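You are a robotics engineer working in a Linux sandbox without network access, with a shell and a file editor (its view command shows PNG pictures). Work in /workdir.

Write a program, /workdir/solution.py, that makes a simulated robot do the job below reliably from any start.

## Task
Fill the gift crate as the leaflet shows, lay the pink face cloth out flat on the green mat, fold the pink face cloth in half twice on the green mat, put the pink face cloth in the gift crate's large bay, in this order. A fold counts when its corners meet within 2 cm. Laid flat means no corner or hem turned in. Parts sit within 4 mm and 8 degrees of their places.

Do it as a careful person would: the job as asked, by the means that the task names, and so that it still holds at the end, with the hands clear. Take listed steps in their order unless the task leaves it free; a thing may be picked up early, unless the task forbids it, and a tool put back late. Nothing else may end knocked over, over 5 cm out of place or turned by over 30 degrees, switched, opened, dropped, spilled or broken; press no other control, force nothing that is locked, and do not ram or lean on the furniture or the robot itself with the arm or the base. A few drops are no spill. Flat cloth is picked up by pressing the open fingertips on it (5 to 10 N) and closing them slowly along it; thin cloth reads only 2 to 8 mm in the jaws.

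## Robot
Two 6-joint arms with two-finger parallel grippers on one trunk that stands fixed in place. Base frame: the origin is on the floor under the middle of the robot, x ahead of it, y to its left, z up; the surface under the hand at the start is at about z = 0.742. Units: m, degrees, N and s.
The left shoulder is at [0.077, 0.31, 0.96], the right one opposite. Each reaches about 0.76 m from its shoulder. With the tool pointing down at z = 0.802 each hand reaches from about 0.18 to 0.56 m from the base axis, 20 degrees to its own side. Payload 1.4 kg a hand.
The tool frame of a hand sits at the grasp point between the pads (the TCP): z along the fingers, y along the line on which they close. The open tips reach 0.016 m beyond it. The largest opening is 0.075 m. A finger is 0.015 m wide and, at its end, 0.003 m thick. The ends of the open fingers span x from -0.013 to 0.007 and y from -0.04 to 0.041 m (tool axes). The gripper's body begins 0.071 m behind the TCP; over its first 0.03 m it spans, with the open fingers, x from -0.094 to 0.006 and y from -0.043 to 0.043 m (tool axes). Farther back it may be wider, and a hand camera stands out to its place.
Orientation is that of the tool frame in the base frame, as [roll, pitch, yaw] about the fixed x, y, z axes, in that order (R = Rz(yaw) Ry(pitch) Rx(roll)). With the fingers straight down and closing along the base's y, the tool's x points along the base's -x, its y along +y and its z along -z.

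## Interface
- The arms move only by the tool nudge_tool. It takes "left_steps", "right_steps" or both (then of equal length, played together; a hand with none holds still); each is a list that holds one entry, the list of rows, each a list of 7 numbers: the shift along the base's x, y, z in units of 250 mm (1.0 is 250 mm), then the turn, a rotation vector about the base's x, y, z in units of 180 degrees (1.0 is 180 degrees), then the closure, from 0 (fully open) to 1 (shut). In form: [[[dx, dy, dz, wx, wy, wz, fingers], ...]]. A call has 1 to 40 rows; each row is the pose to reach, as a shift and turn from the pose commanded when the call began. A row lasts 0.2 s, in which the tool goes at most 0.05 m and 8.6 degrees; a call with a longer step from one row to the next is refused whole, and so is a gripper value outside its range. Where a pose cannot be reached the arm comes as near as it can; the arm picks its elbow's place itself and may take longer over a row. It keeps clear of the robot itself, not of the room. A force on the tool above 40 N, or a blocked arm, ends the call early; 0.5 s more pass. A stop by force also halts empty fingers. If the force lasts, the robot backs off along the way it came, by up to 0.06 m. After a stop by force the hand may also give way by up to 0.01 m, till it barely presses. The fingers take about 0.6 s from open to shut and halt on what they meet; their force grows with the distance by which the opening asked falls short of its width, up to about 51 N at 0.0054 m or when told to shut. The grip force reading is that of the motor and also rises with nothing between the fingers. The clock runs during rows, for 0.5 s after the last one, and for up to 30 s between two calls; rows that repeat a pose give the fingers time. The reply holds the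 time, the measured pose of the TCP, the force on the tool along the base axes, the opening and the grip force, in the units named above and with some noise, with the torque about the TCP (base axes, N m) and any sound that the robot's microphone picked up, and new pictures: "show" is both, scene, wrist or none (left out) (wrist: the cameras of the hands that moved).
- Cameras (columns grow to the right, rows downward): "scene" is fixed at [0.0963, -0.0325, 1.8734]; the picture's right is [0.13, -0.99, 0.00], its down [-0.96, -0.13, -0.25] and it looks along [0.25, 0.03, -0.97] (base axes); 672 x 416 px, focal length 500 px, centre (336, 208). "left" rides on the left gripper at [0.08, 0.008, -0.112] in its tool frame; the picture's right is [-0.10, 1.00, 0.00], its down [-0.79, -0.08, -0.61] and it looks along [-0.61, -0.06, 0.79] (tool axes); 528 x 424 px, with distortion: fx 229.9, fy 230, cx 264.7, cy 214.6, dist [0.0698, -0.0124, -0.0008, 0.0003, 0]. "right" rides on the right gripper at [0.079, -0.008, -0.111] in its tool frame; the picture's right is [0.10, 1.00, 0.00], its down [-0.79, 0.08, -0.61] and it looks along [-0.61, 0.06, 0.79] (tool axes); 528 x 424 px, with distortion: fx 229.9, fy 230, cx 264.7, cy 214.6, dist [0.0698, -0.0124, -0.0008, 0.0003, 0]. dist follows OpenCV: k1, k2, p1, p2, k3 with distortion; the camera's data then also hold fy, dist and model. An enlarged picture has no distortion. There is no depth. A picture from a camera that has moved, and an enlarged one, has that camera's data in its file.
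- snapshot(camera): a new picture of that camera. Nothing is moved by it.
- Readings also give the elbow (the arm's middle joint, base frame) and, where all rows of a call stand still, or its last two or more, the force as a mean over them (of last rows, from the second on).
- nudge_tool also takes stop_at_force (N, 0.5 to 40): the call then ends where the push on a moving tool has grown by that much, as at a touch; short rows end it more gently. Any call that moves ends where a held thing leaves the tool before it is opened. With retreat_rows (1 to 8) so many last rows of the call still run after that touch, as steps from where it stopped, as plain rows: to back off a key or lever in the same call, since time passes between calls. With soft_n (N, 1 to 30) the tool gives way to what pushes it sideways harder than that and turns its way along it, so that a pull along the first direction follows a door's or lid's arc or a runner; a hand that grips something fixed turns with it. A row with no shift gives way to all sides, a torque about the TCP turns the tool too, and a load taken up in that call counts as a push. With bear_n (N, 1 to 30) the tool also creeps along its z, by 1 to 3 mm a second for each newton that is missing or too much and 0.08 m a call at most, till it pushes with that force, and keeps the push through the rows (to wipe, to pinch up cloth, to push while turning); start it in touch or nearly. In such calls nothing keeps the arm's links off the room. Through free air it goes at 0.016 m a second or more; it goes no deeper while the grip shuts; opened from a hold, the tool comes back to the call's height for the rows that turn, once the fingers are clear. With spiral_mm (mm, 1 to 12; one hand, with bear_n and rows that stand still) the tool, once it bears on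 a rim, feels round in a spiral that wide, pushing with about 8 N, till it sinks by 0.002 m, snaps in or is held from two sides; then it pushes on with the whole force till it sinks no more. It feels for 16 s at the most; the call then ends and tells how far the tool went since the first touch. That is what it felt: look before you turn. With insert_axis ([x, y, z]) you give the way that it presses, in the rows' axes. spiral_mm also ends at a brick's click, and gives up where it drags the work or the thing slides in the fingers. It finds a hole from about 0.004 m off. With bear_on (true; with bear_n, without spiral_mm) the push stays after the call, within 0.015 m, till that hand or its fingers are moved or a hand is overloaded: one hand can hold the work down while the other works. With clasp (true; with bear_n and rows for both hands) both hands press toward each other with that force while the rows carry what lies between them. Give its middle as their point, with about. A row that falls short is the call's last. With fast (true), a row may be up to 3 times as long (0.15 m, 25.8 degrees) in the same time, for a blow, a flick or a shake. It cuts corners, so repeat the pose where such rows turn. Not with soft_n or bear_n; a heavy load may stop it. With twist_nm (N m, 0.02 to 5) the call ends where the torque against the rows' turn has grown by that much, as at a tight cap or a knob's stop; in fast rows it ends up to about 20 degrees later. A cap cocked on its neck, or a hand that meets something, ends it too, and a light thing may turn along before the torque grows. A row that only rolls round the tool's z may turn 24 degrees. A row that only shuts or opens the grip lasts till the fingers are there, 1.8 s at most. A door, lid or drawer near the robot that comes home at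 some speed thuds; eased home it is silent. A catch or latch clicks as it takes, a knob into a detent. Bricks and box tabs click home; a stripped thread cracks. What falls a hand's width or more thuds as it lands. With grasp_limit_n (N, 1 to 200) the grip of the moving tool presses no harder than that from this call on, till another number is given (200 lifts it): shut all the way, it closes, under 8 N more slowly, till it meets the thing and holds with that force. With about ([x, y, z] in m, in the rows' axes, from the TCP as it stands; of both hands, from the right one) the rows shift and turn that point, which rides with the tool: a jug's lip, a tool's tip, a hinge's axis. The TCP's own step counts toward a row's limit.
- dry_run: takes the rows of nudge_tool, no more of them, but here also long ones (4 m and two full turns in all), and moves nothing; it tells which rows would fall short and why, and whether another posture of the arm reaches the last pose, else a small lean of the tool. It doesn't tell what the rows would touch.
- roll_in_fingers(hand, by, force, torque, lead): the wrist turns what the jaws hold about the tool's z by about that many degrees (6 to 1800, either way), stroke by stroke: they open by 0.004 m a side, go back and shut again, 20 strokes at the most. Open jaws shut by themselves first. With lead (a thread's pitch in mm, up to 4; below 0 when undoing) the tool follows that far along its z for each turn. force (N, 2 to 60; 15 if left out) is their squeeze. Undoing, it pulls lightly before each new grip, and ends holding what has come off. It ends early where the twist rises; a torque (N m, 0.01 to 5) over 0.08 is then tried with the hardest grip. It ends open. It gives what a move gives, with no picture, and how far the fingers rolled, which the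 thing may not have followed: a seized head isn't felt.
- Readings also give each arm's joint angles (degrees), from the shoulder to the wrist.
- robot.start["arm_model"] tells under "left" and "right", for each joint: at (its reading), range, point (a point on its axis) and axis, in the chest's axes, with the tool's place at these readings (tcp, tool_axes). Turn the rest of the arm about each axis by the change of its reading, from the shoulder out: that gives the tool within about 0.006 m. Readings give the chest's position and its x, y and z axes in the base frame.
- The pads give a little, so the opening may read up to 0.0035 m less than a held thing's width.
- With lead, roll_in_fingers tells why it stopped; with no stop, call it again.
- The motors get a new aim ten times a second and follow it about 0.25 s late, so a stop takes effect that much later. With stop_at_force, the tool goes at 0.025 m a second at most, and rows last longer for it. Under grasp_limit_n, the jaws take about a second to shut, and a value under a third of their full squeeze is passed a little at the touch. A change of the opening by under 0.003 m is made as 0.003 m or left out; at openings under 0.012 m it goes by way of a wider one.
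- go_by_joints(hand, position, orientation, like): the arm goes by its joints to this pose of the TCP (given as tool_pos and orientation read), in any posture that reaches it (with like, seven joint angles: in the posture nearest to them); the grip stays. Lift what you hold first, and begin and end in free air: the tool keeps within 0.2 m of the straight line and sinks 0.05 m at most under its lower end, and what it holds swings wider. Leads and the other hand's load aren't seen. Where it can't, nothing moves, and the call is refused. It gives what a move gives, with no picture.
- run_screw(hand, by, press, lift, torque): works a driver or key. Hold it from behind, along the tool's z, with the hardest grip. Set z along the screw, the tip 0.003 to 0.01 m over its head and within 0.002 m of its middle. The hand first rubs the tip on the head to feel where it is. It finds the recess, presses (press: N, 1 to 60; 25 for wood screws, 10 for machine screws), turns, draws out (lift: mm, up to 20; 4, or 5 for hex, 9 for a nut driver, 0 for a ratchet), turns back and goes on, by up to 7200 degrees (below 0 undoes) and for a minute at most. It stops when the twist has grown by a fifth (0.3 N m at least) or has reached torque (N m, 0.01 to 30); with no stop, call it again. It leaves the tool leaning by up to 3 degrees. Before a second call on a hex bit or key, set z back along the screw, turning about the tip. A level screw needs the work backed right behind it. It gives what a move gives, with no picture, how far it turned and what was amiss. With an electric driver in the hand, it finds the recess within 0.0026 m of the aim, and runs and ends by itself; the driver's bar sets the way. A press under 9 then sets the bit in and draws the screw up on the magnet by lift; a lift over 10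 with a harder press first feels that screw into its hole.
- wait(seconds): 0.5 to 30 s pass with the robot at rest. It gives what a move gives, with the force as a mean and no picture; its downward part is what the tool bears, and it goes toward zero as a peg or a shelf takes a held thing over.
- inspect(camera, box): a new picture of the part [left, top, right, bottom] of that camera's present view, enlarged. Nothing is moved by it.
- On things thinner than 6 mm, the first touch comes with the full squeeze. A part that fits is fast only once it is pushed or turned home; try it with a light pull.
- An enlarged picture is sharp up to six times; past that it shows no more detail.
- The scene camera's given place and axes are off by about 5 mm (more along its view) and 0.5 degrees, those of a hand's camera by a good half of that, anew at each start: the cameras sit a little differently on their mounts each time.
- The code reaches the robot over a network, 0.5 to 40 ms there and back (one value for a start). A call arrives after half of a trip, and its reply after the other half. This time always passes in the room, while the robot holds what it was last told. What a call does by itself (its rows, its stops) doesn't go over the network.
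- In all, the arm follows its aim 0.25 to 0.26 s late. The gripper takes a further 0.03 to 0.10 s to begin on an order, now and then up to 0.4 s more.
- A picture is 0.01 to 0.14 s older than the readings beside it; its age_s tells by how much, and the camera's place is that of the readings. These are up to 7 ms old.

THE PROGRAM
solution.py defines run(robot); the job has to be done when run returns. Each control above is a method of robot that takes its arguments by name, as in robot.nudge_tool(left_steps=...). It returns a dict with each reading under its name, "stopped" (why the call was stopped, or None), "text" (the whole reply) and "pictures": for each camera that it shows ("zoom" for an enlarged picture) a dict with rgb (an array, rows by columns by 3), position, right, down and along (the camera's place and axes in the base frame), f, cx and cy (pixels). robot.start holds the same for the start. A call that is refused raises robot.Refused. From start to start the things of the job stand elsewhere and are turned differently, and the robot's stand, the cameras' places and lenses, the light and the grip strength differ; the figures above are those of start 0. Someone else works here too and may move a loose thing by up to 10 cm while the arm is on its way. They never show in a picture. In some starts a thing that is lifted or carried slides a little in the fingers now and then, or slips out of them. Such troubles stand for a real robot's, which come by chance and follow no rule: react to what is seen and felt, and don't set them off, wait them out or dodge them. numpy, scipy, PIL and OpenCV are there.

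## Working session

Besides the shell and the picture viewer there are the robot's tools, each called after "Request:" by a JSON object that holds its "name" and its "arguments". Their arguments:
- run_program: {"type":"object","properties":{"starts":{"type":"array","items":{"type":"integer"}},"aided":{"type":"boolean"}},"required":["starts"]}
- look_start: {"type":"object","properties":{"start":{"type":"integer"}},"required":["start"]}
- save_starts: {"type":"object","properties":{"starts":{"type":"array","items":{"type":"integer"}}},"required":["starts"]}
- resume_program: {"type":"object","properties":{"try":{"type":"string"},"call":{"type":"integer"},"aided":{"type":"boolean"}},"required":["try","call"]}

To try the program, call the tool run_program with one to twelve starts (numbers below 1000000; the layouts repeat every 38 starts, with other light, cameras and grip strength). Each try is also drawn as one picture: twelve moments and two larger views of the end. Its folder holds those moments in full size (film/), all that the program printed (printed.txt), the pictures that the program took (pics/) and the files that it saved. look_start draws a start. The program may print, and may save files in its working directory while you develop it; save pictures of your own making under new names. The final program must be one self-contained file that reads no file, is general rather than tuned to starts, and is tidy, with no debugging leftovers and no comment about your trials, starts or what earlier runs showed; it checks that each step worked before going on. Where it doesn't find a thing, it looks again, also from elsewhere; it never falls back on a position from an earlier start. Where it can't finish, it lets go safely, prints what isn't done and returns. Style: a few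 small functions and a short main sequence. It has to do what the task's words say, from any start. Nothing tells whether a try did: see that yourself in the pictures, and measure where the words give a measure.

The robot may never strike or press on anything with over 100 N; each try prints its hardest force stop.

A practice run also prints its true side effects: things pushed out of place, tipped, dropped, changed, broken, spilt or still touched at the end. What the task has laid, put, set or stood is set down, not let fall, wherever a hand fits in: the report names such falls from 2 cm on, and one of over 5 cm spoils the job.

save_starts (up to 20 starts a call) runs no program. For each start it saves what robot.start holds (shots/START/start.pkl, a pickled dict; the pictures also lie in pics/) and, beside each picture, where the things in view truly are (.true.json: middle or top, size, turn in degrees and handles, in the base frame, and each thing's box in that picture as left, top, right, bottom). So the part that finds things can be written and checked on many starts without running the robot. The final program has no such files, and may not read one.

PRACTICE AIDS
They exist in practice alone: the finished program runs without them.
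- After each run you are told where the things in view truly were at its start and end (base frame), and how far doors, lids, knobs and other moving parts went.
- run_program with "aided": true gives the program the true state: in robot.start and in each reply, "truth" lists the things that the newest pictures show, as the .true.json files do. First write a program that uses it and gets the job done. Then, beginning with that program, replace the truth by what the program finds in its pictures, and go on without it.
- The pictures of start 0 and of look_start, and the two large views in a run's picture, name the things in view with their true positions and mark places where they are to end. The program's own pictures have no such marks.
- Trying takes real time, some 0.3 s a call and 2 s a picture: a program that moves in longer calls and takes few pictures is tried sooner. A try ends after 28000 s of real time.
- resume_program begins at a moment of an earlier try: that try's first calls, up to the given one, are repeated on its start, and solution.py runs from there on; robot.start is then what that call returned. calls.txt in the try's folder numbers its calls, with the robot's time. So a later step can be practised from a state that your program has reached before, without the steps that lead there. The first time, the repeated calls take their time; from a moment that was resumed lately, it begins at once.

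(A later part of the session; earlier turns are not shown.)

```bash
cd /workdir; grep -v -E "left\?|  aim|down " runs/058_start46/log.txt | cut -c1-330 | tail -14; echo; grep -E "TEXT|PLAN round|STAGE|stage|done" runs/058_start84/log.txt | cut -c1-300 | head -50
```

```text
 45    75 PLAN soap dish 16.8 right yaw -30 lean -0 roll 0 gap 75 to [357,-305,758] yaw 88 tip 0.0
 49    86 hover [2.6, 4.6, 0.5] err [1.7, 3.8, 0.0] tilt 0 fit 1.0/0.98
 58    99 held [0.1, -1.9, -0.5] [-0.2 -0.3 -0.4] err [-6.5, 0.4, 1.4] tilt 1 fit 0.8/0.95
 80   118 PLAN round soap -12.4 left yaw -15 lean 54 roll 0 gap 75 to [355,15,742] yaw -75 tip 0
  TEXT 83 wait stops so far: 1, the hardest at 40 N | stopped (left hand): the force on the tool passed its limit at 40 N (the readings are from after the stop); the commanded pose is now the measured one
 84   134 hover [7.4, -0.6, -6.8] err [11.2, -7.4, -5.8] tilt 0 fit 1.0/0.83
  TEXT 85 nudge_tool stops so far: 2, the hardest at 40 N | stopped in row 2 (left hand): the force on the tool passed its limit at 40 N (the readings are from after the stop); the commanded pose is now the measured one
  TEXT 86 nudge_tool stops so far: 3, the hardest at 40 N | stopped in row 1 (left hand): the force on the tool passed its limit at 40 N (the readings are from after the stop); the commanded pose is now the measured one
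  TEXT 87 nudge_tool stops so far: 3, the hardest at 40 N
  TEXT 88 nudge_tool stops so far: 3, the hardest at 40 N
 88   139 PLAN round soap -1000.0 
  TEXT 89 nudge_tool stops so far: 4, the hardest at 40 N | stopped in row 4 (left hand): the force on the tool passed its limit at 40 N (the readings are from after the stop); the commanded pose is now the measured one
  TEXT 90 nudge_tool stops so far: 4, the hardest at 40 N
  TEXT 91 nudge_tool stops so far: 4, the hardest at 40 N

 81   119 PLAN round soap -13.5 left yaw -7 lean 54 roll 0 gap 75 to [355,0,742] yaw -75 tip 0
  TEXT 87 nudge_tool stops so far: 1, the hardest at 40 N | stopped in row 1 (left hand): the force on the tool passed its limit at 40 N (the readings are from after the stop); the commanded pose is now the measured one
  TEXT 88 nudge_tool stops so far: 1, the hardest at 40 N
  TEXT 89 nudge_tool stops so far: 1, the hardest at 40 N
  TEXT 90 nudge_tool stops so far: 1, the hardest at 40 N
  TEXT 91 nudge_tool stops so far: 1, the hardest at 40 N
 91   141 PLAN round soap -31.8 left yaw -16 lean 54 roll 0 gap 75 to [355,0,742] yaw -90 tip 0
  TEXT 92 nudge_tool stops so far: 1, the hardest at 40 N
  TEXT 93 wait stops so far: 2, the hardest at 40 N | stopped (left hand): the force on the tool passed its limit at 40 N (the readings are from after the stop); the commanded pose is now the measured one
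  TEXT 95 nudge_tool stops so far: 3, the hardest at 40 N | stopped in row 3 (left hand): the force on the tool passed its limit at 40 N (the readings are from after the stop); the commanded pose is now the measured one
  TEXT 96 nudge_tool stops so far: 4, the hardest at 40 N | stopped in row 3 (left hand): the force on the tool passed its limit at 40 N (the readings are from after the stop); the commanded pose is now the measured one
  TEXT 97 nudge_tool stops so far: 4, the hardest at 40 N
  TEXT 98 nudge_tool stops so far: 4, the hardest at 40 N
  TEXT 99 wait stops so far: 4, the hardest at 40 N
  TEXT 101 wait stops so far: 4, the hardest at 40 N
  TEXT 103 nudge_tool stops so far: 4, the hardest at 40 N
  TEXT 104 wait stops so far: 4, the hardest at 40 N
  TEXT 106 wait stops so far: 4, the hardest at 40 N
  TEXT 108 nudge_tool stops so far: 4, the hardest at 40 N
  TEXT 109 wait stops so far: 4, the hardest at 40 N
  TEXT 111 wait stops so far: 4, the hardest at 40 N
  TEXT 113 nudge_tool stops so far: 4, the hardest at 40 N
  TEXT 114 wait stops so far: 4, the hardest at 40 N
  TEXT 116 wait stops so far: 4, the hardest at 40 N
  TEXT 118 nudge_tool stops so far: 4, the hardest at 40 N
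  TEXT 119 wait stops so far: 4, the hardest at 40 N
  TEXT 121 wait stops so far: 4, the hardest at 40 N
  TEXT 123 nudge_tool stops so far: 4, the hardest at 40 N
  TEXT 124 wait stops so far: 4, the hardest at 40 N
  TEXT 126 wait stops so far: 4, the hardest at 40 N
127   173 PLAN round soap -39.1 left yaw -7 lean 54 roll 0 gap 75 to [355,-45,742] yaw -90 tip 0
  TEXT 128 nudge_tool stops so far: 4, the hardest at 40 N
  TEXT 129 wait stops so far: 4, the hardest at 40 N
  TEXT 131 nudge_tool stops so far: 4, the hardest at 40 N
  TEXT 132 nudge_tool stops so far: 4, the hardest at 40 N
  TEXT 133 nudge_tool stops so far: 4, the hardest at 40 N
  TEXT 134 nudge_tool stops so far: 4, the hardest at 40 N
  TEXT 135 nudge_tool stops so far: 4, the hardest at 40 N
  TEXT 136 nudge_tool stops so far: 4, the hardest at 40 N
  TEXT 137 wait stops so far: 4, the hardest at 40 N
  TEXT 139 nudge_tool stops so far: 4, the hardest at 40 N
  TEXT 140 nudge_tool stops so far: 4, the hardest at 40 N
  TEXT 141 nudge_tool stops so far: 4, the hardest at 40 N
  TEXT 142 nudge_tool stops so far: 4, the hardest at 40 N
  TEXT 143 nudge_tool stops so far: 4, the hardest at 40 N
  TEXT 144 nudge_tool stops so far: 4, the hardest at 40 N
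144   208 PLAN round soap 8.5 right yaw 45 lean -0 roll 0 gap 75 to [375,-297,781] yaw 90 tip 0.0
  TEXT 145 nudge_tool stops so far: 4, the hardest at 40 N
  TEXT 146 nudge_tool stops so far: 4, the hardest at 40 N
  TEXT 147 wait stops so far: 4, the hardest at 40 N
```

```bash
cd /workdir && grep -E "CLOTH|STAGE|grips" runs/058_start93/log.txt | cut -c1-200 | head -60
```

```text
318   436 CLOTH 0.342  [90,165,118,208] [217,205] mid [51,17] | open 0.35 top 0.804 30[52,27] 21[128,-88] 01[25,100] 32[-51,215] c1[451,-78]
STAGE 0
318   436 grips [(4.35, 1), (3.84, 1), (3.73, -1), (3.21, -1)]
348   510 CLOTH 0.411  [32,223,130,239] [240,239] mid [59,14] | open 0.41 top 0.797 30[70,31] 21[142,-108] 01[27,101] 32[-45,240] c1[451,-78]
STAGE 0
348   510 grips [(5.0, 1), (4.07, -1), (4.03, -1), (3.81, -1)]
384   607 CLOTH 1.064 FLAT [261,260,265,264] [368,375] mid [-21,2] | open 1.0 top 0.751 d [265,374,263,259,367,261]
STAGE 1
424   683 CLOTH 0.501  [122,266,124,260] [287,294] mid [-84,1] | open 0.47 top 0.767 30[56,-9] 21[46,-7] 01[-9,263] 32[1,261] c1[342,-204]
STAGE -1
475   775 CLOTH 0.424  [234,87,247,110] [269,249] mid [-16,-24] | open 0.42 top 0.784 30[41,90] 21[77,75] 01[-184,104] 32[-220,119] c1[521,-206]
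STAGE 0
475   775 grips [(3.85, -1), (3.29, -1), (2.88, 1), (2.67, -1)]
510   860 CLOTH 0.964  [256,263,225,261] [347,364] mid [-12,-20] | open 0.9 top 0.766 d [264,368,196,254,320,263]
STAGE 0
510   860 grips [(4.99, -1), (3.86, 1), (3.77, 1), (3.58, -1)]
543   938 CLOTH 1.018  [266,257,241,260] [350,374] mid [-9,-10] | open 0.97 top 0.77 d [262,374,220,265,342,267]
STAGE 0
543   938 grips [(4.96, -1), (4.35, -1), (2.44, 1), (2.26, 1)]
576  1019 CLOTH 1.069 FLAT [264,267,265,260] [375,372] mid [-3,-3] | open 1.0 top 0.751 d [263,374,265,263,375,268]
STAGE 1
616  1096 CLOTH 0.548  [138,265,122,262] [297,290] mid [-74,-8] | open 0.53 top 0.769 30[-11,-12] 21[-23,2] 01[-22,266] 32[-10,252] c1[368,-219]
STAGE 2
670  1184 CLOTH 0.282  [146,119,134,120] [184,184] mid [-77,-89] | open 0.29 top 0.775 30[-12,-18] 21[-23,0] 01[-29,20] 32[-18,2] c1[372,-227] MAX 41
STAGE -1
710  1267 CLOTH 0.327  [13,300,53,290] [305,288] mid [-5,-11] | open 0.35 top 0.779 30[-77,85] 21[10,68] 01[118,-171] 32[31,-154] c1[447,-54]
STAGE 0
710  1267 grips [(3.09, -1)]
746  1348 CLOTH 0.995  [267,261,203,251] [360,331] mid [-26,15] | open 0.94 top 0.763 d [188,361,265,213,283,266]
STAGE 0
746  1348 grips [(4.92, 1), (4.32, 1), (4.19, -1), (3.84, 1)]
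781  1424 CLOTH 0.949  [234,261,237,264] [350,356] mid [-24,-2] | open 0.89 top 0.757 d [263,332,205,211,339,263]
STAGE 0
781  1424 grips [(5.07, 1), (4.64, 1), (4.39, -1), (3.83, 1)]
817  1504 CLOTH 0.949  [236,261,237,264] [352,355] mid [-24,-1] | open 0.9 top 0.757 d [265,334,207,208,339,263]
STAGE 0
817  1504 grips [(5.09, 1), (4.68, 1), (4.5, -1), (3.99, -1)]
852  1580 CLOTH 0.947  [236,262,238,266] [353,357] mid [-30,-5] | open 0.88 top 0.757 d [264,334,207,209,337,262]
STAGE 0
852  1580 grips [(5.16, 1), (4.77, 1), (4.5, -1), (3.92, 1)]
886  1659 CLOTH 1.066 FLAT [267,258,263,268] [372,375] mid [-40,-5] | open 1.0 top 0.752 d [269,374,265,264,375,260]
STAGE 1
926  1736 CLOTH 0.540  [132,265,130,265] [295,297] mid [-99,-2] | open 0.52 top 0.762 30[9,4] 21[-3,-14] 01[-16,-269] 32[-4,-251] c1[328,62]
STAGE 2
978  1821 CLOTH 0.253  [131,120,134,126] [179,183] mid [-105,-68] | open 0.26 top 0.779 30[5,2] 21[-1,-7] 01[-3,-6] 32[3,3] c1[313,-195] MAX 7
STAGE 3
1023  1884 CLOTH 0.274  [132,124,135,133] [182,188] mid [20,-327] | open 0.25 top 0.778 30[6,-9] 21[3,-9] 01[2,-2] 32[5,-2] c1[437,-459] MAX 14
STAGE 4
```

```bash
cd /workdir && ls && wc -l src/*.py && cat clean.sh && grep -n "failures" src/*.py
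```

```text
__pycache__
clean.sh
dev
mk.sh
pics
runs
shots
solution.py
src
src_1100
start0
tmp
   104 src/a_geometry.py
   222 src/b_view.py
   170 src/c_arm.py
   361 src/d_rig.py
   303 src/e_things.py
   128 src/f_bench.py
   480 src/g_parts.py
   166 src/h_cloth.py
   288 src/i_fold.py
    76 src/j_main.py
  2298 total
#!/bin/bash
cd /workdir; cat src/*.py | grep -v -E '^\s*((note\w*|film|brief)\(.*\)|(part|self)\.fit = \w+)$' > solution.py
python3 -m py_compile solution.py && python3 tmp/lint.py solution.py x; grep -n -E 'tune\(|note|film\(|brief|\bmm\(|log\(' solution.py; wc -l solution.py
src/c_arm.py:38:        self.opening, self.failures, self.joints = OPEN, [], self.zero
src/g_parts.py:75:    """The room (m) that a hand has at a part in this pose, less tolls for nearing the joints' limits and for failures."""
src/g_parts.py:83:    failures = sum(length(tool - old) < 0.02 and length(rotvec(turn @ old_turn.T)) < 0.3 for old, old_turn in arm.failures)
src/g_parts.py:84:    return room - 0.0007 * max(9 - slack, 0) - 0.004 * max(-slack, 0) - 1e-5 * abs(arm.inverse(*read)[6]) - 0.012 * failures
src/g_parts.py:198:        arm.failures.append((goal.position, goal.turn))
src/g_parts.py:202:        arm.failures.append((goal.position, goal.turn))
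src/g_parts.py:219:    arm.failures.append((tool, turn))
src/g_parts.py:284:        arm.failures.append(grasp.on(position, axes))
src/g_parts.py:356:        arm.failures.append(grasp.on(bench.crate.place(part.place), bench.crate.axes @ spin(yaw)))
src/g_parts.py:395:    arm.failures.append((stroke[0], turn))
```

```bash
cd /workdir && cat src/g_parts.py | sed -n 1,330p
```

```text
# ---------------------------------------------------------------- planning how to move a part

PAD = np.array([-0.002, 0.0, 0.008])  # the middle of the finger pads, in tool axes
ROOMY = 0.018
LEANS = (-40, -33, -22, -10, 0, 10, 20, 30, 38, 45, 50, 54, 58)


@dataclass
class Grasp:
    """A tool's pose in a part's frame, and the opening with which it comes and goes."""
    offset: np.ndarray
    turn: np.ndarray
    opening: float

    def on(self, position, axes):
        return position + axes @ self.offset, axes @ self.turn


@dataclass
class Setting:
    """How a held part is set down: on what place, with the jaws along what yaw, and tipped how far about them."""
    place: np.ndarray
    yaw: float
    tip: float = 0.0
    toll: float = 0.0

    def pose(self, part, grasp):
        axes = spin(self.yaw) @ tipped(self.tip) @ spin(-bearing(grasp.turn[:, 1]))
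        return self.place - at(axes[:, 2] * part.size[2] / 2, (np.concatenate(part.shape) @ axes[2]).min()), axes


@dataclass
class Plan:
    """How a hand takes a part, where it sets it down, and how much room (m) that leaves."""
    score: float
    arm: Arm
    goal: Goal = None
    setting: Setting = None


def grasps(part, leans):
    """Ways to take a part, cheapest first: the cost, and the hand as its fingers begin to close."""
    found, bottom, square = [], part.heights.min(), bearing(part.axes[:, 2 if part.is_lying else 1])
    for lean, spare in itertools.product(leans, (0.024, 0.013)):
        opening, ways = min(part.size[0] + spare, OPEN), [(0, 180), [0], [0], [0]]
        if part.is_round and not part.is_lying:
            ways = [np.arange(0, 360, 15 if lean < 45 else 7.5), [0], [0], [0] if lean < 45 else [0, -0.006]]
        elif part.is_round:
            ways[1:3] = (0, -15, 15, -30, 30)[:5 if spare > 0.02 else 3], (0, -15, 15)
        elif not part.is_lying and len(leans) > 1 and opening == OPEN:
            ways[1:] = (0, -12, 12, -22, 22), (0, -12, 12), (0, -0.02, 0.02)
        for yaw, askew, roll, along in itertools.product(*ways):
            ahead = at(heading(square + yaw), 0)
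            turn = spin(askew) @ rot(np.radians(roll) * ahead) @ fingers_down(square + yaw, lean)
            tool = part.along(part.grip) + along * ahead - turn @ PAD
            tool[2] = max(tool[2], bottom + 0.004 - (np.concatenate(both_fingers(FINGER_EDGE, opening)) @ turn[2]).min())
            cost = (1e-4 * abs(lean) + 2e-4 * abs(askew) + 5e-4 * abs(roll) + 0.2 * (0.024 - spare)
                    + (0.7 if part.is_round else 0.1) * abs(along) + 0.04 * abs(turn[:2, 1] @ part.axes[:2, 2]) * (not part.is_lying))
            found.append((cost, Goal(tool, turn, opening)))
    return sorted(found, key=lambda way: way[0])


def as_held(part, tool, turn, opening):
    """The grasp that comes of shutting the jaws at this pose: they turn the part square to them and centre it."""
    jaws, own, grip = turn[:, 1], part.axes[:, 2 if part.is_round else 0], part.along(part.grip)
    along = (own @ jaws) * jaws
    axes = towards(own, own - along if part.is_round else along) @ part.axes
    foot = grip + ((tool - grip) @ jaws) * jaws - part.grip * axes[:, 2]
    return Grasp((tool - foot) @ axes, axes.T @ turn, opening)


def ease(bench, arm, part, tool, turn, opening):
    """The room (m) that a hand has at a part in this pose, less tolls for nearing the joints' limits and for failures."""
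    if arm.slack(tool, turn) < -8:
        return -1.0
    read = bench.rig.reading(arm, tool, turn)
    slack = min(arm.slack(*read), arm.slack(read[0] + 0.04 * UP, read[1]))
    points, radii = hand_points(tool, turn, opening)
    room = min((bench.room(points + np.multiply.outer([0, 0.02, 0.045], UP)[:, None], part) - radii).min(),
               2 * ((points[:, 2] - radii).min() - TABLE_Z) + 0.006, 0.7 * off_stand(*read, opening) + 0.002, ROOMY)
    failures = sum(length(tool - old) < 0.02 and length(rotvec(turn @ old_turn.T)) < 0.3 for old, old_turn in arm.failures)
    return room - 0.0007 * max(9 - slack, 0) - 0.004 * max(-slack, 0) - 1e-5 * abs(arm.inverse(*read)[6]) - 0.012 * failures


def best_setting(bench, arm, part, grasp, settings):
    """The ease of the easiest of these settings for a held part, and that setting."""
    best = (-2.0, None)
    for setting in sorted(settings, key=lambda setting: setting.toll):
        if ROOMY - setting.toll <= best[0]:
            break
        score = ease(bench, arm, part, *grasp.on(*setting.pose(part, grasp)), grasp.opening) - setting.toll
        best = max(best, (score, setting), key=lambda pair: pair[0])
    return best


def best_plan(bench, arm, part, leans, settings):
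    """The easiest way for a hand to take a part with one of these leans, and bring it to one of these settings."""
    best, known = Plan(-1.0, arm), {}
    for cost, goal in grasps(part, leans):
        if ROOMY - cost <= best.score:
            break
        taking = ease(bench, arm, part, goal.position, goal.turn, goal.opening)
        if taking - cost > max(best.score, -0.05):
            held = as_held(part, goal.position, goal.turn, goal.opening)
            key = tuple(np.rint(np.r_[held.turn[2] / 0.06, held.offset @ held.turn / 0.004, held.opening / 0.001]))
            if key not in known:
                known[key] = best_setting(bench, arm, part, held, settings)
            setting_down, setting = known[key]
            score = min(taking, setting_down) - cost + 0.2 * (max(taking, setting_down) - ROOMY)
            if score > best.score:
                best = Plan(score, arm, goal, setting)
    return best


def relay_places(bench, part):
    """Level, free places that both hands reach, away from the table's edge, the roomiest first."""
    rig = bench.rig
    points = grid(np.array([0.4, 0.0]), 0.3, 0.015).reshape(-1, 2)
    beyond = rig.off_mat(points)
    points = at(points, np.where(beyond < 0, MAT_Z, TABLE_Z))
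    right, left = (length(points[:, :2] - arm.base[:2]) for arm in (rig.right, rig.left))
    score = (np.minimum(bench.room(points + 0.004 * UP, part), max(part.size[:2]) / 2 + 0.03)
             - 0.15 * np.maximum(left - 0.45, 0) - np.maximum(right - 0.45, 0) - 0.5 * np.maximum(0.25 - points[:, 0], 0)
             - 0.06 * np.maximum(rig.mat[0] - 0.06 - points[:, 0], 0) - 0.001 * (left + right)
             - (abs(beyond) < max(part.size[:2]) / 2 + 0.004) - (bench.crate.beyond(points) < 0.05))
    places = []
    for i in np.argsort(-score)[:150]:
        if score[i] > score.max() - 0.02 and all(length(points[i] - place) > 0.04 for place in places):
            places.append(points[i])
    return places[:4]


def relay_settings(bench, part, on_side):
    """Ways to set a part down on the table, upright or else on its side, with tolls for what makes the next grasp hard."""
    def hardship(arms, place, yaws, lean, opening):
        return ROOMY - max(ease(bench, arm, part, place, fingers_down(yaw, lean), opening) for arm in arms for yaw in yaws)

    rig, settings = bench.rig, []
    for (rank, place), yaw in itertools.product(enumerate(relay_places(bench, part)), np.arange(0, 360, 15)):
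        toll = 0 if part.is_round else hardship([rig.right], place + 0.025 * UP, (yaw + 90, yaw - 90), 0, OPEN)
        settings.append(Setting(place, yaw, 0, 0.001 * rank + toll))
        if on_side:
            toll = 0.012 + hardship(rig.arms, place + (part.size[1] / 2 + 0.009) * UP, [yaw + 90], 42, part.size[0] + 0.013)
            settings += [Setting(place, yaw, 90, toll), Setting(place, yaw + 180, -90, toll)]
    return settings


def relay_plan(bench, part, relayed=False):
    """How a hand brings a part to a better place on the table. One that lies there already is stood up."""
    best, settings = Plan(-1.0, None), relay_settings(bench, part, part.axes[2, 2] < (-0.7 if relayed else 0.7))
    for arm in sorted(bench.rig.arms, key=lambda arm: arm.distance(part.middle)):
        if best.score < 0.008:
            best = max(best, best_plan(bench, arm, part, LEANS, settings), key=lambda plan: plan.score)
    return best


def crate_plan(bench, part):
    """How the right hand puts a part in its place."""
    if part.axes[2, 2] < 0.99:
        return Plan(-1.0, None)
    yaws = bearing(bench.crate.axes[:, 0]) + np.arange(0, 360, 15 if part.is_round else 180)
    return best_plan(bench, bench.rig.right, part, [0], [Setting(bench.crate.place(part.place), yaw) for yaw in yaws])


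# ---------------------------------------------------------------- filling the crate

class Lost(Exception):
    """A part has left the fingers, or is not where it was."""


def lower(rig, arm, depth, force=5):
    """Go straight down till the hand meets something."""
    end = arm.position - depth * UP
    for limit in (force, 2 * force):
        start = arm.position[2]
        stopped = rig.shift(arm, end - arm.position, stop_at_force=limit)
        if not stopped or arm.position[2] - end[2] < 0.004 or start - arm.position[2] < 0.001:
            break


def holds(arm, part):
    return arm.opening == 0 and abs(arm.gap - part.size[0] + 0.002) < 0.006


def let_go(rig, arm, part, opening):
    rig.fingers(arm, opening, rows=3)
    rig.shift(arm, max(part.heights.max() + 0.04 - rig.pose(arm)[0][2], 0.04) * UP)


def take(bench, part, plan):
    """Pick a part up. Returns how it sits in the hand, or None if it was missed."""
    rig, arm, goal, before = bench.rig, plan.arm, plan.goal, replace(part)
    rise = (part.heights.max() + 0.048 - goal.position[2]) * UP
    rig.park(rig.other(arm))
    if not rig.travel(arm, goal.position + rise, goal.turn, goal.opening):
        arm.failures.append((goal.position, goal.turn))
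        return None
    view = rig.look(arm.name)
    if not bench.refit(view, part) or length(part.middle - before.middle) > 0.015:
        arm.failures.append((goal.position, goal.turn))
        raise Lost
    note(rig, f'hover {mm(part.middle - before.middle)}', view, part)
    turned = rot(UP * rotvec(part.axes @ before.axes.T) * (part.is_lying or not part.is_round))
    tool, turn = part.middle + turned @ (goal.position - before.middle), turned @ goal.turn
    rig.settle({arm: Goal(tool + rise - 0.025 * UP, turn)}, 0.002)
    if arm.has_swung:
        rig.steady(arm)
    rig.go(arm, tool, turn, stop_at_force=8)
    if rig.pose(arm)[0][2] - tool[2] > 0.004:
        lower(rig, arm, rig.pose(arm)[0][2] - tool[2], 8)
    off = rig.pose(arm)[0] - tool
    if off[2] < 0.007 and length(off[:2]) < 0.008:
        rig.fingers(arm, 0, rows=4)
    note(rig, f'down {mm(off)} gap {arm.gap:.4f}')
    if holds(arm, part):
        return as_held(part, *rig.pose(arm), goal.opening)
    arm.failures.append((tool, turn))
    let_go(rig, arm, part, goal.opening)
    return None


def in_hand(rig, arm, part, grasp):
    """Take a held part's pose from the hand's."""
    tool, turn = rig.pose(arm)
    part.axes = turn @ grasp.turn.T
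    part.position = tool - part.axes @ grasp.offset


def look_at_held(bench, arm, part, grasp, enlarged=False):
    """A view of a held part, which gets the pose that this grasp gives it."""
    in_hand(bench.rig, arm, part, grasp)
    frame = block(np.add(part.size[:2], 0.03), 0, part.size[2]) @ part.axes.T + part.position
    view = bench.rig.look(arm.name, frame if enlarged else None)
    if not holds(arm, part):
        raise Lost
    in_hand(bench.rig, arm, part, grasp)
    return view


def measured_hold(bench, arm, part, grasp):
    """The grasp as an enlarged picture shows it."""
    view = bench.apart_from(look_at_held(bench, arm, part, grasp, enlarged=True), part)
    found, fit = fit_part(view, part, LOOSE * ([1, 1, 1, 0.05, 0.05, 0.05] if part.is_round else 1))
    for spread in (LOOSE, 3 * LOOSE):
        slid, better = fit_part(view, part, spread) if fit.score < 0.85 else (found, fit)
        if better.score > fit.score + 0.12:
            found, fit = slid, better
    if is_shown(view, found, fit):
        part.position, part.axes = found.position, found.axes
    tool, turn = bench.rig.pose(arm)
    new = Grasp(part.axes.T @ (tool - part.position), part.axes.T @ turn, grasp.opening)
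    part.fit = fit
    note(bench.rig, f'held {mm(new.offset - grasp.offset)} {np.degrees(rotvec(new.turn @ grasp.turn.T)).round(1)}', view, part)
    return new


def carry(bench, arm, part, grasp, position, axes):
    """Take a held part over everything on the table to this pose. Returns whether it got there."""
    in_hand(bench.rig, arm, part, grasp)
    hang = max(lowest(*grasp.on(one.position, one.axes)) - one.heights.min()
               for one in (part, replace(part, position=position, axes=axes)))
    arrived = bench.rig.travel(arm, *grasp.on(position, axes), floor=SAFE_Z + max(hang, 0), speed=0.18)
    in_hand(bench.rig, arm, part, grasp)
    if not holds(arm, part):
        raise Lost
    return arrived


def stand(bench, arm, part, grasp, setting=None):
    """Set a held part down on the table: so, or where the hand does not get there, in another way."""
    rig = bench.rig
    for _ in range(3):
        setting = setting or best_setting(bench, arm, part, grasp, relay_settings(bench, part, True))[1]
        position, axes = setting.pose(part, grasp)
        if carry(bench, arm, part, grasp, position + 0.03 * UP, axes):
            grasp = measured_hold(bench, arm, part, grasp)
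            position, axes = setting.pose(part, grasp)
            tool, turn = grasp.on(position + 0.01 * UP, axes)
            rig.settle({arm: Goal(tool, turn)}, 0.002)
            if length(rig.pose(arm)[0] - tool) < 0.007:
                break
        arm.failures.append(grasp.on(position, axes))
        setting = None
    else:
        raise Lost
    lower(rig, arm, rig.pose(arm)[0][2] - tool[2] + 0.015)
    in_hand(rig, arm, part, grasp)
    part.position, part.axes = at(part.position, position[2]), towards(part.axes[:, 2], axes[:, 2]) @ part.axes
    note(rig, f'stood {(rig.pose(arm)[0][2] - tool[2] + 0.01) * 1000:.1f}', None, part)
    let_go(rig, arm, part, grasp.opening)


def free_hand(bench, arm, part):
    """Open a hand, after setting down by touch what it may still hold."""
    rig = bench.rig
    if arm.opening == 0 and arm.gap > 0.008:
        place = relay_places(bench, part)[0]
        turn = spin(arm.outward(place) - arm.outward(arm.position)) @ rig.pose(arm)[1]
        rig.travel(arm, place + 0.13 * UP, turn, floor=SAFE_Z + 0.05)
        lower(rig, arm, rig.pose(arm)[0][2] - TIP - TABLE_Z)
        part.position = rig.pose(arm)[0]
        rig.fingers(arm, OPEN, rows=3)
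    rig.shift(arm, 0.05 * UP)


def aim(bench, arm, part, grasp):
    """Look at a held part over its place. Returns its way there, or None if it has slid in the fingers."""
    view = look_at_held(bench, arm, part, grasp)
    if not bench.find_crate(view):
        return None
    way = bench.crate.place(part.place) - part.position
    note(bench.rig, f' aim {mm(way)} crate {bench.fit.met.sum()} {bench.fit.share:.2f} z {bench.crate.position[2]:.4f} f {arm.force.round(0)}', None, None)
    return None if bench.has_left(view, part, FIXED) else way


def lower_in(bench, arm, part, grasp, yaw):
    """Lower a held part into its place, correcting by sight on the way down. Returns whether it is home."""
    rig, depth = bench.rig, max(INSERT_Z - part.place[2], 0)
    for height in (0.02, 0.006, 0.003, 0.003, 0.003, 0.003):
        axes = bench.crate.axes @ spin(yaw) if height > 0.003 else part.axes
        tool, turn = grasp.on(bench.crate.place(part.place) + (depth + height) * UP, axes)
        rig.move({arm: [Goal(tool + max(height, 0.005) * UP, turn), Goal(tool)]}, 0.1,
                 **({"stop_at_force": 12} if height < 0.02 else {}))
        way = aim(bench, arm, part, grasp)
        if way is None:
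            return False
        if -way[2] < depth + 0.007 and length(way[:2]) < (0.0007 if depth else 0.0015):
            break
```

```bash
cd /workdir && sed -n 330,480p src/g_parts.py; cat src/j_main.py
```

```text
            break
    for _ in range(3):
        before = way[2]
        rig.shift(arm, way * [0.5, 0.5, 1] - 0.001 * UP, stop_at_force=10)
        way = aim(bench, arm, part, grasp)
        if way is None or way[2] > -0.001 or way[2] < before + 0.001:
            break
    return way is not None and way[2] > -0.0055 and length(way[:2]) < 0.003


def insert(bench, arm, part, grasp, setting):
    """Put a held part in its place in the crate, or if it does not go in, back on the table."""
    yaw = setting.yaw - bearing(grasp.turn[:, 1]) - bearing(bench.crate.axes[:, 0])
    yaw = yaw if part.is_round else 180 * round(yaw / 180)
    for _ in range(4):
        if not carry(bench, arm, part, grasp, bench.crate.place(part.place + [0.09, 0, 0.05]), bench.crate.axes @ spin(yaw)):
            break
        found = bench.find_crate(look_at_held(bench, arm, part, grasp))
        grasp = measured_hold(bench, arm, part, grasp)
        if found and lower_in(bench, arm, part, grasp, yaw):
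            let_go(bench.rig, arm, part, min(grasp.opening, part.size[0] + 0.01))
            if not bench.shows_seated(bench.rig.look(arm.name), part):
                raise Lost
            bench.seated.append(part)
            return
    if part.is_round:
        arm.failures.append(grasp.on(bench.crate.place(part.place), bench.crate.axes @ spin(yaw)))
    stand(bench, arm, part, grasp)


def make_room_at_crate(bench):
    """Where the crate stands too close to the robot for the hand to fit in between, ease it a little farther off."""
    rig, arm, behind_wall = bench.rig, bench.rig.right, np.array([0.111, 0, 0.757 + TIP])
    for _ in range(3):
        over_pocket = rig.reading(arm, bench.crate.place(at(POCKET, 0.78)), bench.crate.axes @ fingers_down(-90))
        push = min(0.024 - off_stand(*over_pocket, 0.068), 0.032 - bench.eased)
        if push < 0.008:
            return
        rig.park(rig.left)
        if not (rig.travel(arm, bench.crate.place(behind_wall + 0.03 * UP), bench.crate.axes @ fingers_down(0, 12), 0.05)
                and bench.refit_crate(rig.look(arm.name), 0.01)):
            return
        before, ahead, start = bench.crate.position, bench.crate.axes[:, 0], bench.crate.place(behind_wall)
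        rig.go(arm, start, stop_at_force=10)
        rig.go(arm, start + (0.012 + push) * ahead, stop_at_force=15)
        rig.move({arm: [Goal(start + push * ahead), Goal(start + push * ahead + 0.06 * UP - 0.05 * ahead)]}, 0.1)
        bench.crate.position = before + push * ahead
        bench.refit_crate(rig.look(arm.name), 0.01)
        bench.eased += max((bench.crate.position - before) @ ahead, 0.005)
        note(rig, f'crate push {push:.4f} moved {bench.eased:.4f}', None, None)


def tip_over(bench, part):
    """Tip over a part that stands on its long edge, too long for the jaws; where there is room, onto its foot."""
    rig, top, ways = bench.rig, at(part.middle, part.heights.max() - 0.012), []
    for arm, side, facing, lean in itertools.product(rig.arms, (-1, 1), (-90, 90), LEANS):
        way = side * unit(at(part.axes[:, 2], 0))
        turn = fingers_down(bearing(way) + facing, lean)
        stroke = [top - TIP * turn[:, 2] + reach * way for reach in (-0.035, 0.02)]
        landing = bench.room(at(top + 0.045 * way + np.outer((-0.025, 0, 0.025), part.axes[:, 1]), MAT_Z + 0.004), part)
        score = min(ease(bench, arm, part, tool, turn, 0) for tool in stroke) + np.clip(landing.min() - 0.015, -0.02, 0)
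        ways.append((score - 0.007 * side - 1e-4 * abs(lean), arm, stroke, turn))
    _, arm, stroke, turn = max(ways, key=lambda way: way[0])
    note(rig, f'TIP {_:.4f} {arm.name} {mm(stroke[0])} {mm(stroke[1])} {turn[:, 2].round(2)}', None, part)
    rig.park(rig.other(arm))
    arm.failures.append((stroke[0], turn))
    if rig.travel(arm, stroke[0] + 0.05 * UP, turn, 0):
        for tool in stroke:
            rig.go(arm, tool, stop_at_force=12)
        rig.shift(arm, 0.06 * UP)
    bench.search(part, part.position)


def next_move(bench, part, relayed):
    """The part to move, its plan, and what to do with it: into its place, to a better place, or out of this one's way."""
    direct = crate_plan(bench, part)
    if direct.score > (-0.01 if relayed else 0.004):
        return part, direct, insert
    plan = relay_plan(bench, part, relayed)
    for other in bench.others(part) if max(plan.score, direct.score) < 0 else []:
        if other not in bench.seated and length(other.position - part.position) < 0.16:
            place, other.position = other.position, None
            gain = relay_plan(bench, part, relayed).score - plan.score
            other.position = place
            if gain > 0.004 and (aside := relay_plan(bench, other)).score > plan.score:
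                return other, aside, stand
    return (part, direct, insert) if direct.score > plan.score else (part, plan, stand)


def move_part(bench, part, plan, set_down):
    """Carry out a plan. Returns whether it held; a part that is lost on the way is looked for."""
    note_plan(bench, part, plan)
    if plan.goal is None:
        raise Trouble(f"the {part.name} is out of reach")
    try:
        grasp = take(bench, part, plan)
        if grasp:
            set_down(bench, plan.arm, part, grasp, plan.setting)
        return grasp is not None
    except Lost:
        note(bench.rig, 'LOST', None, part)
        free_hand(bench, plan.arm, part)
        bench.search(part, part.position)
        return False


def fill_crate(bench):
    """Put each part that is not yet in its place there, in the leaflet's order."""
    for part in bench.parts:
        relayed = False
        for attempt in range(12):
            if part.position is None:
                bench.survey([other for other in bench.parts if other not in bench.seated], attempt % 3)
            elif part.is_on_long_edge:
                tip_over(bench, part)
            elif part not in bench.seated:
                make_room_at_crate(bench)
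                moved, *how = next_move(bench, part, relayed)
                relayed = move_part(bench, moved, *how) and moved is part
        if part not in bench.seated:
            raise Trouble(f"the {part.name} is not in its place")


def find_things(bench):
    """Find the mat, the crate and the parts."""
    find_mat(bench.rig)
    bench.rig.look("scene")
    for attempt in range(3):
        bench.survey(bench.parts, attempt)
        if bench.crate:
            return
    raise Trouble("the crate was not found")


def check_crate(bench):
    """Find the crate again, and put back any part that no view shows in its place."""
    rig = bench.rig
    for _ in range(2):
        before = bench.crate
        views = look_along(rig, before.place(block(CRATE_SIZE, RIM_Z, 0.82)), [bearing(before.axes[:, 0])])[1]
        if not any(map(bench.find_crate, views)):
            raise Trouble("the crate was not found")
        if length(bench.crate.position - before.position) < 0.02:
            break
    for part in bench.seated[::-1]:
        covered = any(length(other.place[:2] - part.place[:2]) < 0.01 and other.place[2] > part.place[2] for other in bench.seated)
        if not covered and not any(bench.shows_seated(view, part) for view in views):
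            note(rig, 'UNSEATED ' + part.name)
            bench.seated.remove(part)
            part.position = None
    fill_crate(bench)


# ---------------------------------------------------------------- the job

CLOTH_STEPS = (spread, fold_toward_robot, fold_to_the_right, put_in_bay, shake_out)
LAYERS = (1, 1, 2, 4, 4)  # of the cloth, after so many steps
WITHIN = {2: 0.02, 3: 0.018, 4: 0.0185}  # how far apart its corners may be seen then
STOWED, SPOILED = 4, -1


def set_things_down(rig):
    """Lower what a hand still holds till it rests, and let it go."""
    for arm in rig.arms:
        if arm.opening == 0:
            lower(rig, arm, tips_of(rig, arm)[2] - MAT_Z - 0.005)
            rig.fingers(arm, OPEN, rows=4)
            rig.shift(arm, 0.08 * UP)


def steps_done(bench, cloth, hoped, before, leeway):
    """How many steps the cloth shows as done, where so many are hoped for."""
    rig, crate = bench.rig, bench.crate
    if hoped == SPOILED:
        return SPOILED
    if hoped < 2:
        return int(cloth.is_flat() and length(cloth.middle - folding_place(rig)) < 0.035)
    in_bay = (abs((at(cloth.outline, RIM_Z) - crate.position) @ crate.axes[:, :2] - BAY) < BAY_SIZE / 2 + 0.004).all()
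    done = hoped if in_bay else min(hoped, 3)
    if not in_bay and rig.off_mat(cloth.outline).max() > 0.005:
        return SPOILED
    return done if fold_error(rig, cloth, LAYERS[done], before) < WITHIN[done] + leeway else SPOILED


def fold_and_stow(bench):
    """Spread the cloth, fold it twice and lay it in the bay. It is looked at after each step, and begun anew if need be."""
    rig, expected = bench.rig, rectangle((0.25, 0.3), bench.rig.mat)
    done = misses = spreads = restarts = 0
    cloth = None
    while restarts < 6 and misses < 10 and spreads < 20:
        before = cloth.stacks[0] if done >= 3 and not misses else None
        cloth = see_cloth(rig, LAYERS[done], expected)
        hoped, done = done, steps_done(bench, cloth, done, before, min(0.0015 * restarts, 0.005))
        restarts += done == SPOILED != hoped
        note_stage(bench, cloth, done)
        if done == STOWED:
            return
        if done == 0 and spreads % 4 == 3 and cloth.area < 0.85 * CLOTH ** 2:
            done = SPOILED
        if done == 3:
            check_crate(bench)
        try:
            expected = CLOTH_STEPS[done](bench, cloth, misses)
        except Caught:
            set_things_down(rig)
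            expected = None
        if expected is None:
            misses, expected = misses + 1, cloth.frame(0)
        else:
            misses, spreads, done = 0, spreads + 1 if done < 1 else 0, done + 1
    raise Trouble("the cloth does not lie as it should")


def run(robot):
    rig = Rig(robot)
    bench = Bench(rig)
    steps = [("finding the mat and the crate", find_things), ("filling the crate", fill_crate),
             ("folding the cloth and laying it in the bay", fold_and_stow), ("checking the crate", check_crate)]
    for number, (_, step) in enumerate(steps):
        try:
            step(bench)
        except Exception as trouble:
            print(f"Not done: {'; '.join(name for name, _ in steps[number:])} ({trouble}).")
            set_things_down(rig)
            break
    for arm in rig.arms:
        rig.park(arm)
```

```bash
cd /workdir && ls runs | tail -12; grep -v "stops so far: [0-9]*, the hardest at [0-9]* N$" runs/058_start46/printed.txt | cut -c1-220 | head -120
```

```text
054_start85
054_start89
054_start93
054_start94
054_start98
056_start85
057_start85
058_start46
058_start55
058_start84
058_start89
058_start93
Not done: filling the crate; folding the cloth and laying it in the bay; checking the crate (the round soap is out of reach).
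clock 150
```

```bash
cd /workdir && ls runs/058_start46 runs/058_start46/pics | head -60; cat runs/058_start46/calls.txt | cut -c1-200 | tail -70
```

```text
runs/058_start46:
calls.txt
film
film.png
log.txt
pics
printed.txt
solution.py
v034_hover.jpg
v040_held.jpg
v049_hover.jpg
v058_held.jpg
v061_left.jpg
v064_left.jpg
v067_left.jpg
v070_left.jpg
v073_left.jpg
v076_left.jpg
v080_left.jpg
v084_hover.jpg

runs/058_start46/pics:
000_left.json
000_left.png
000_right.json
000_right.png
000_scene.json
000_scene.png
001_zoom.json
001_zoom.png
003_zoom.json
003_zoom.png
005_zoom.json
005_zoom.png
006_zoom.json
006_zoom.png
011_zoom.json
011_zoom.png
015_zoom.json
015_zoom.png
019_zoom.json
019_zoom.png
023_zoom.json
023_zoom.png
028_zoom.json
028_zoom.png
031_zoom.json
031_zoom.png
035_zoom.json
035_zoom.png
036_zoom.json
036_zoom.png
042_zoom.json
042_zoom.png
049_zoom.json
049_zoom.png
061_zoom.json
061_zoom.png
070_zoom.json
070_zoom.png
22 35.1 s wait
23 35.2 s inspect
24 37.6 s nudge_tool
25 38.7 s wait
26 38.7 s inspect
27 42.5 s nudge_tool
28 43.6 s wait
29 43.6 s inspect
30 43.8 s inspect
31 54.4 s nudge_tool
32 58.8 s nudge_tool
33 59.9 s wait
34 59.9 s inspect
35 61.0 s nudge_tool
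36 62.5 s nudge_tool
37 64.2 s nudge_tool
38 67.6 s nudge_tool
39 68.6 s wait
40 68.7 s inspect
41 70.0 s nudge_tool
42 71.4 s nudge_tool
43 72.2 s nudge_tool
44 73.7 s nudge_tool
45 74.9 s nudge_tool
46 79.7 s nudge_tool
47 84.5 s nudge_tool
48 85.5 s wait
49 85.5 s inspect
50 86.7 s nudge_tool
51 87.4 s nudge_tool
52 88.8 s nudge_tool
53 90.6 s nudge_tool
54 96.8 s nudge_tool
55 97.8 s wait
56 97.8 s inspect
57 99.0 s wait
58 99.0 s inspect
59 100.9 s nudge_tool
60 102.0 s wait
61 102.0 s inspect
62 103.5 s nudge_tool
63 104.5 s wait
64 104.5 s inspect
65 105.8 s nudge_tool
66 106.8 s wait
67 106.9 s inspect
68 108.1 s nudge_tool
69 109.2 s wait
70 109.2 s inspect
71 111.0 s nudge_tool
72 112.0 s wait
73 112.1 s inspect
74 113.1 s nudge_tool
75 114.2 s wait
76 114.2 s inspect
77 115.9 s nudge_tool
78 117.0 s nudge_tool
79 118.1 s wait
80 118.1 s inspect
81 125.8 s nudge_tool
82 130.9 s nudge_tool
83 134.0 s wait
84 134.0 s inspect
85 135.4 s nudge_tool
86 136.8 s nudge_tool
87 138.1 s nudge_tool
88 139.3 s nudge_tool
89 140.9 s nudge_tool
90 141.8 s nudge_tool
91 149.6 s nudge_tool
```

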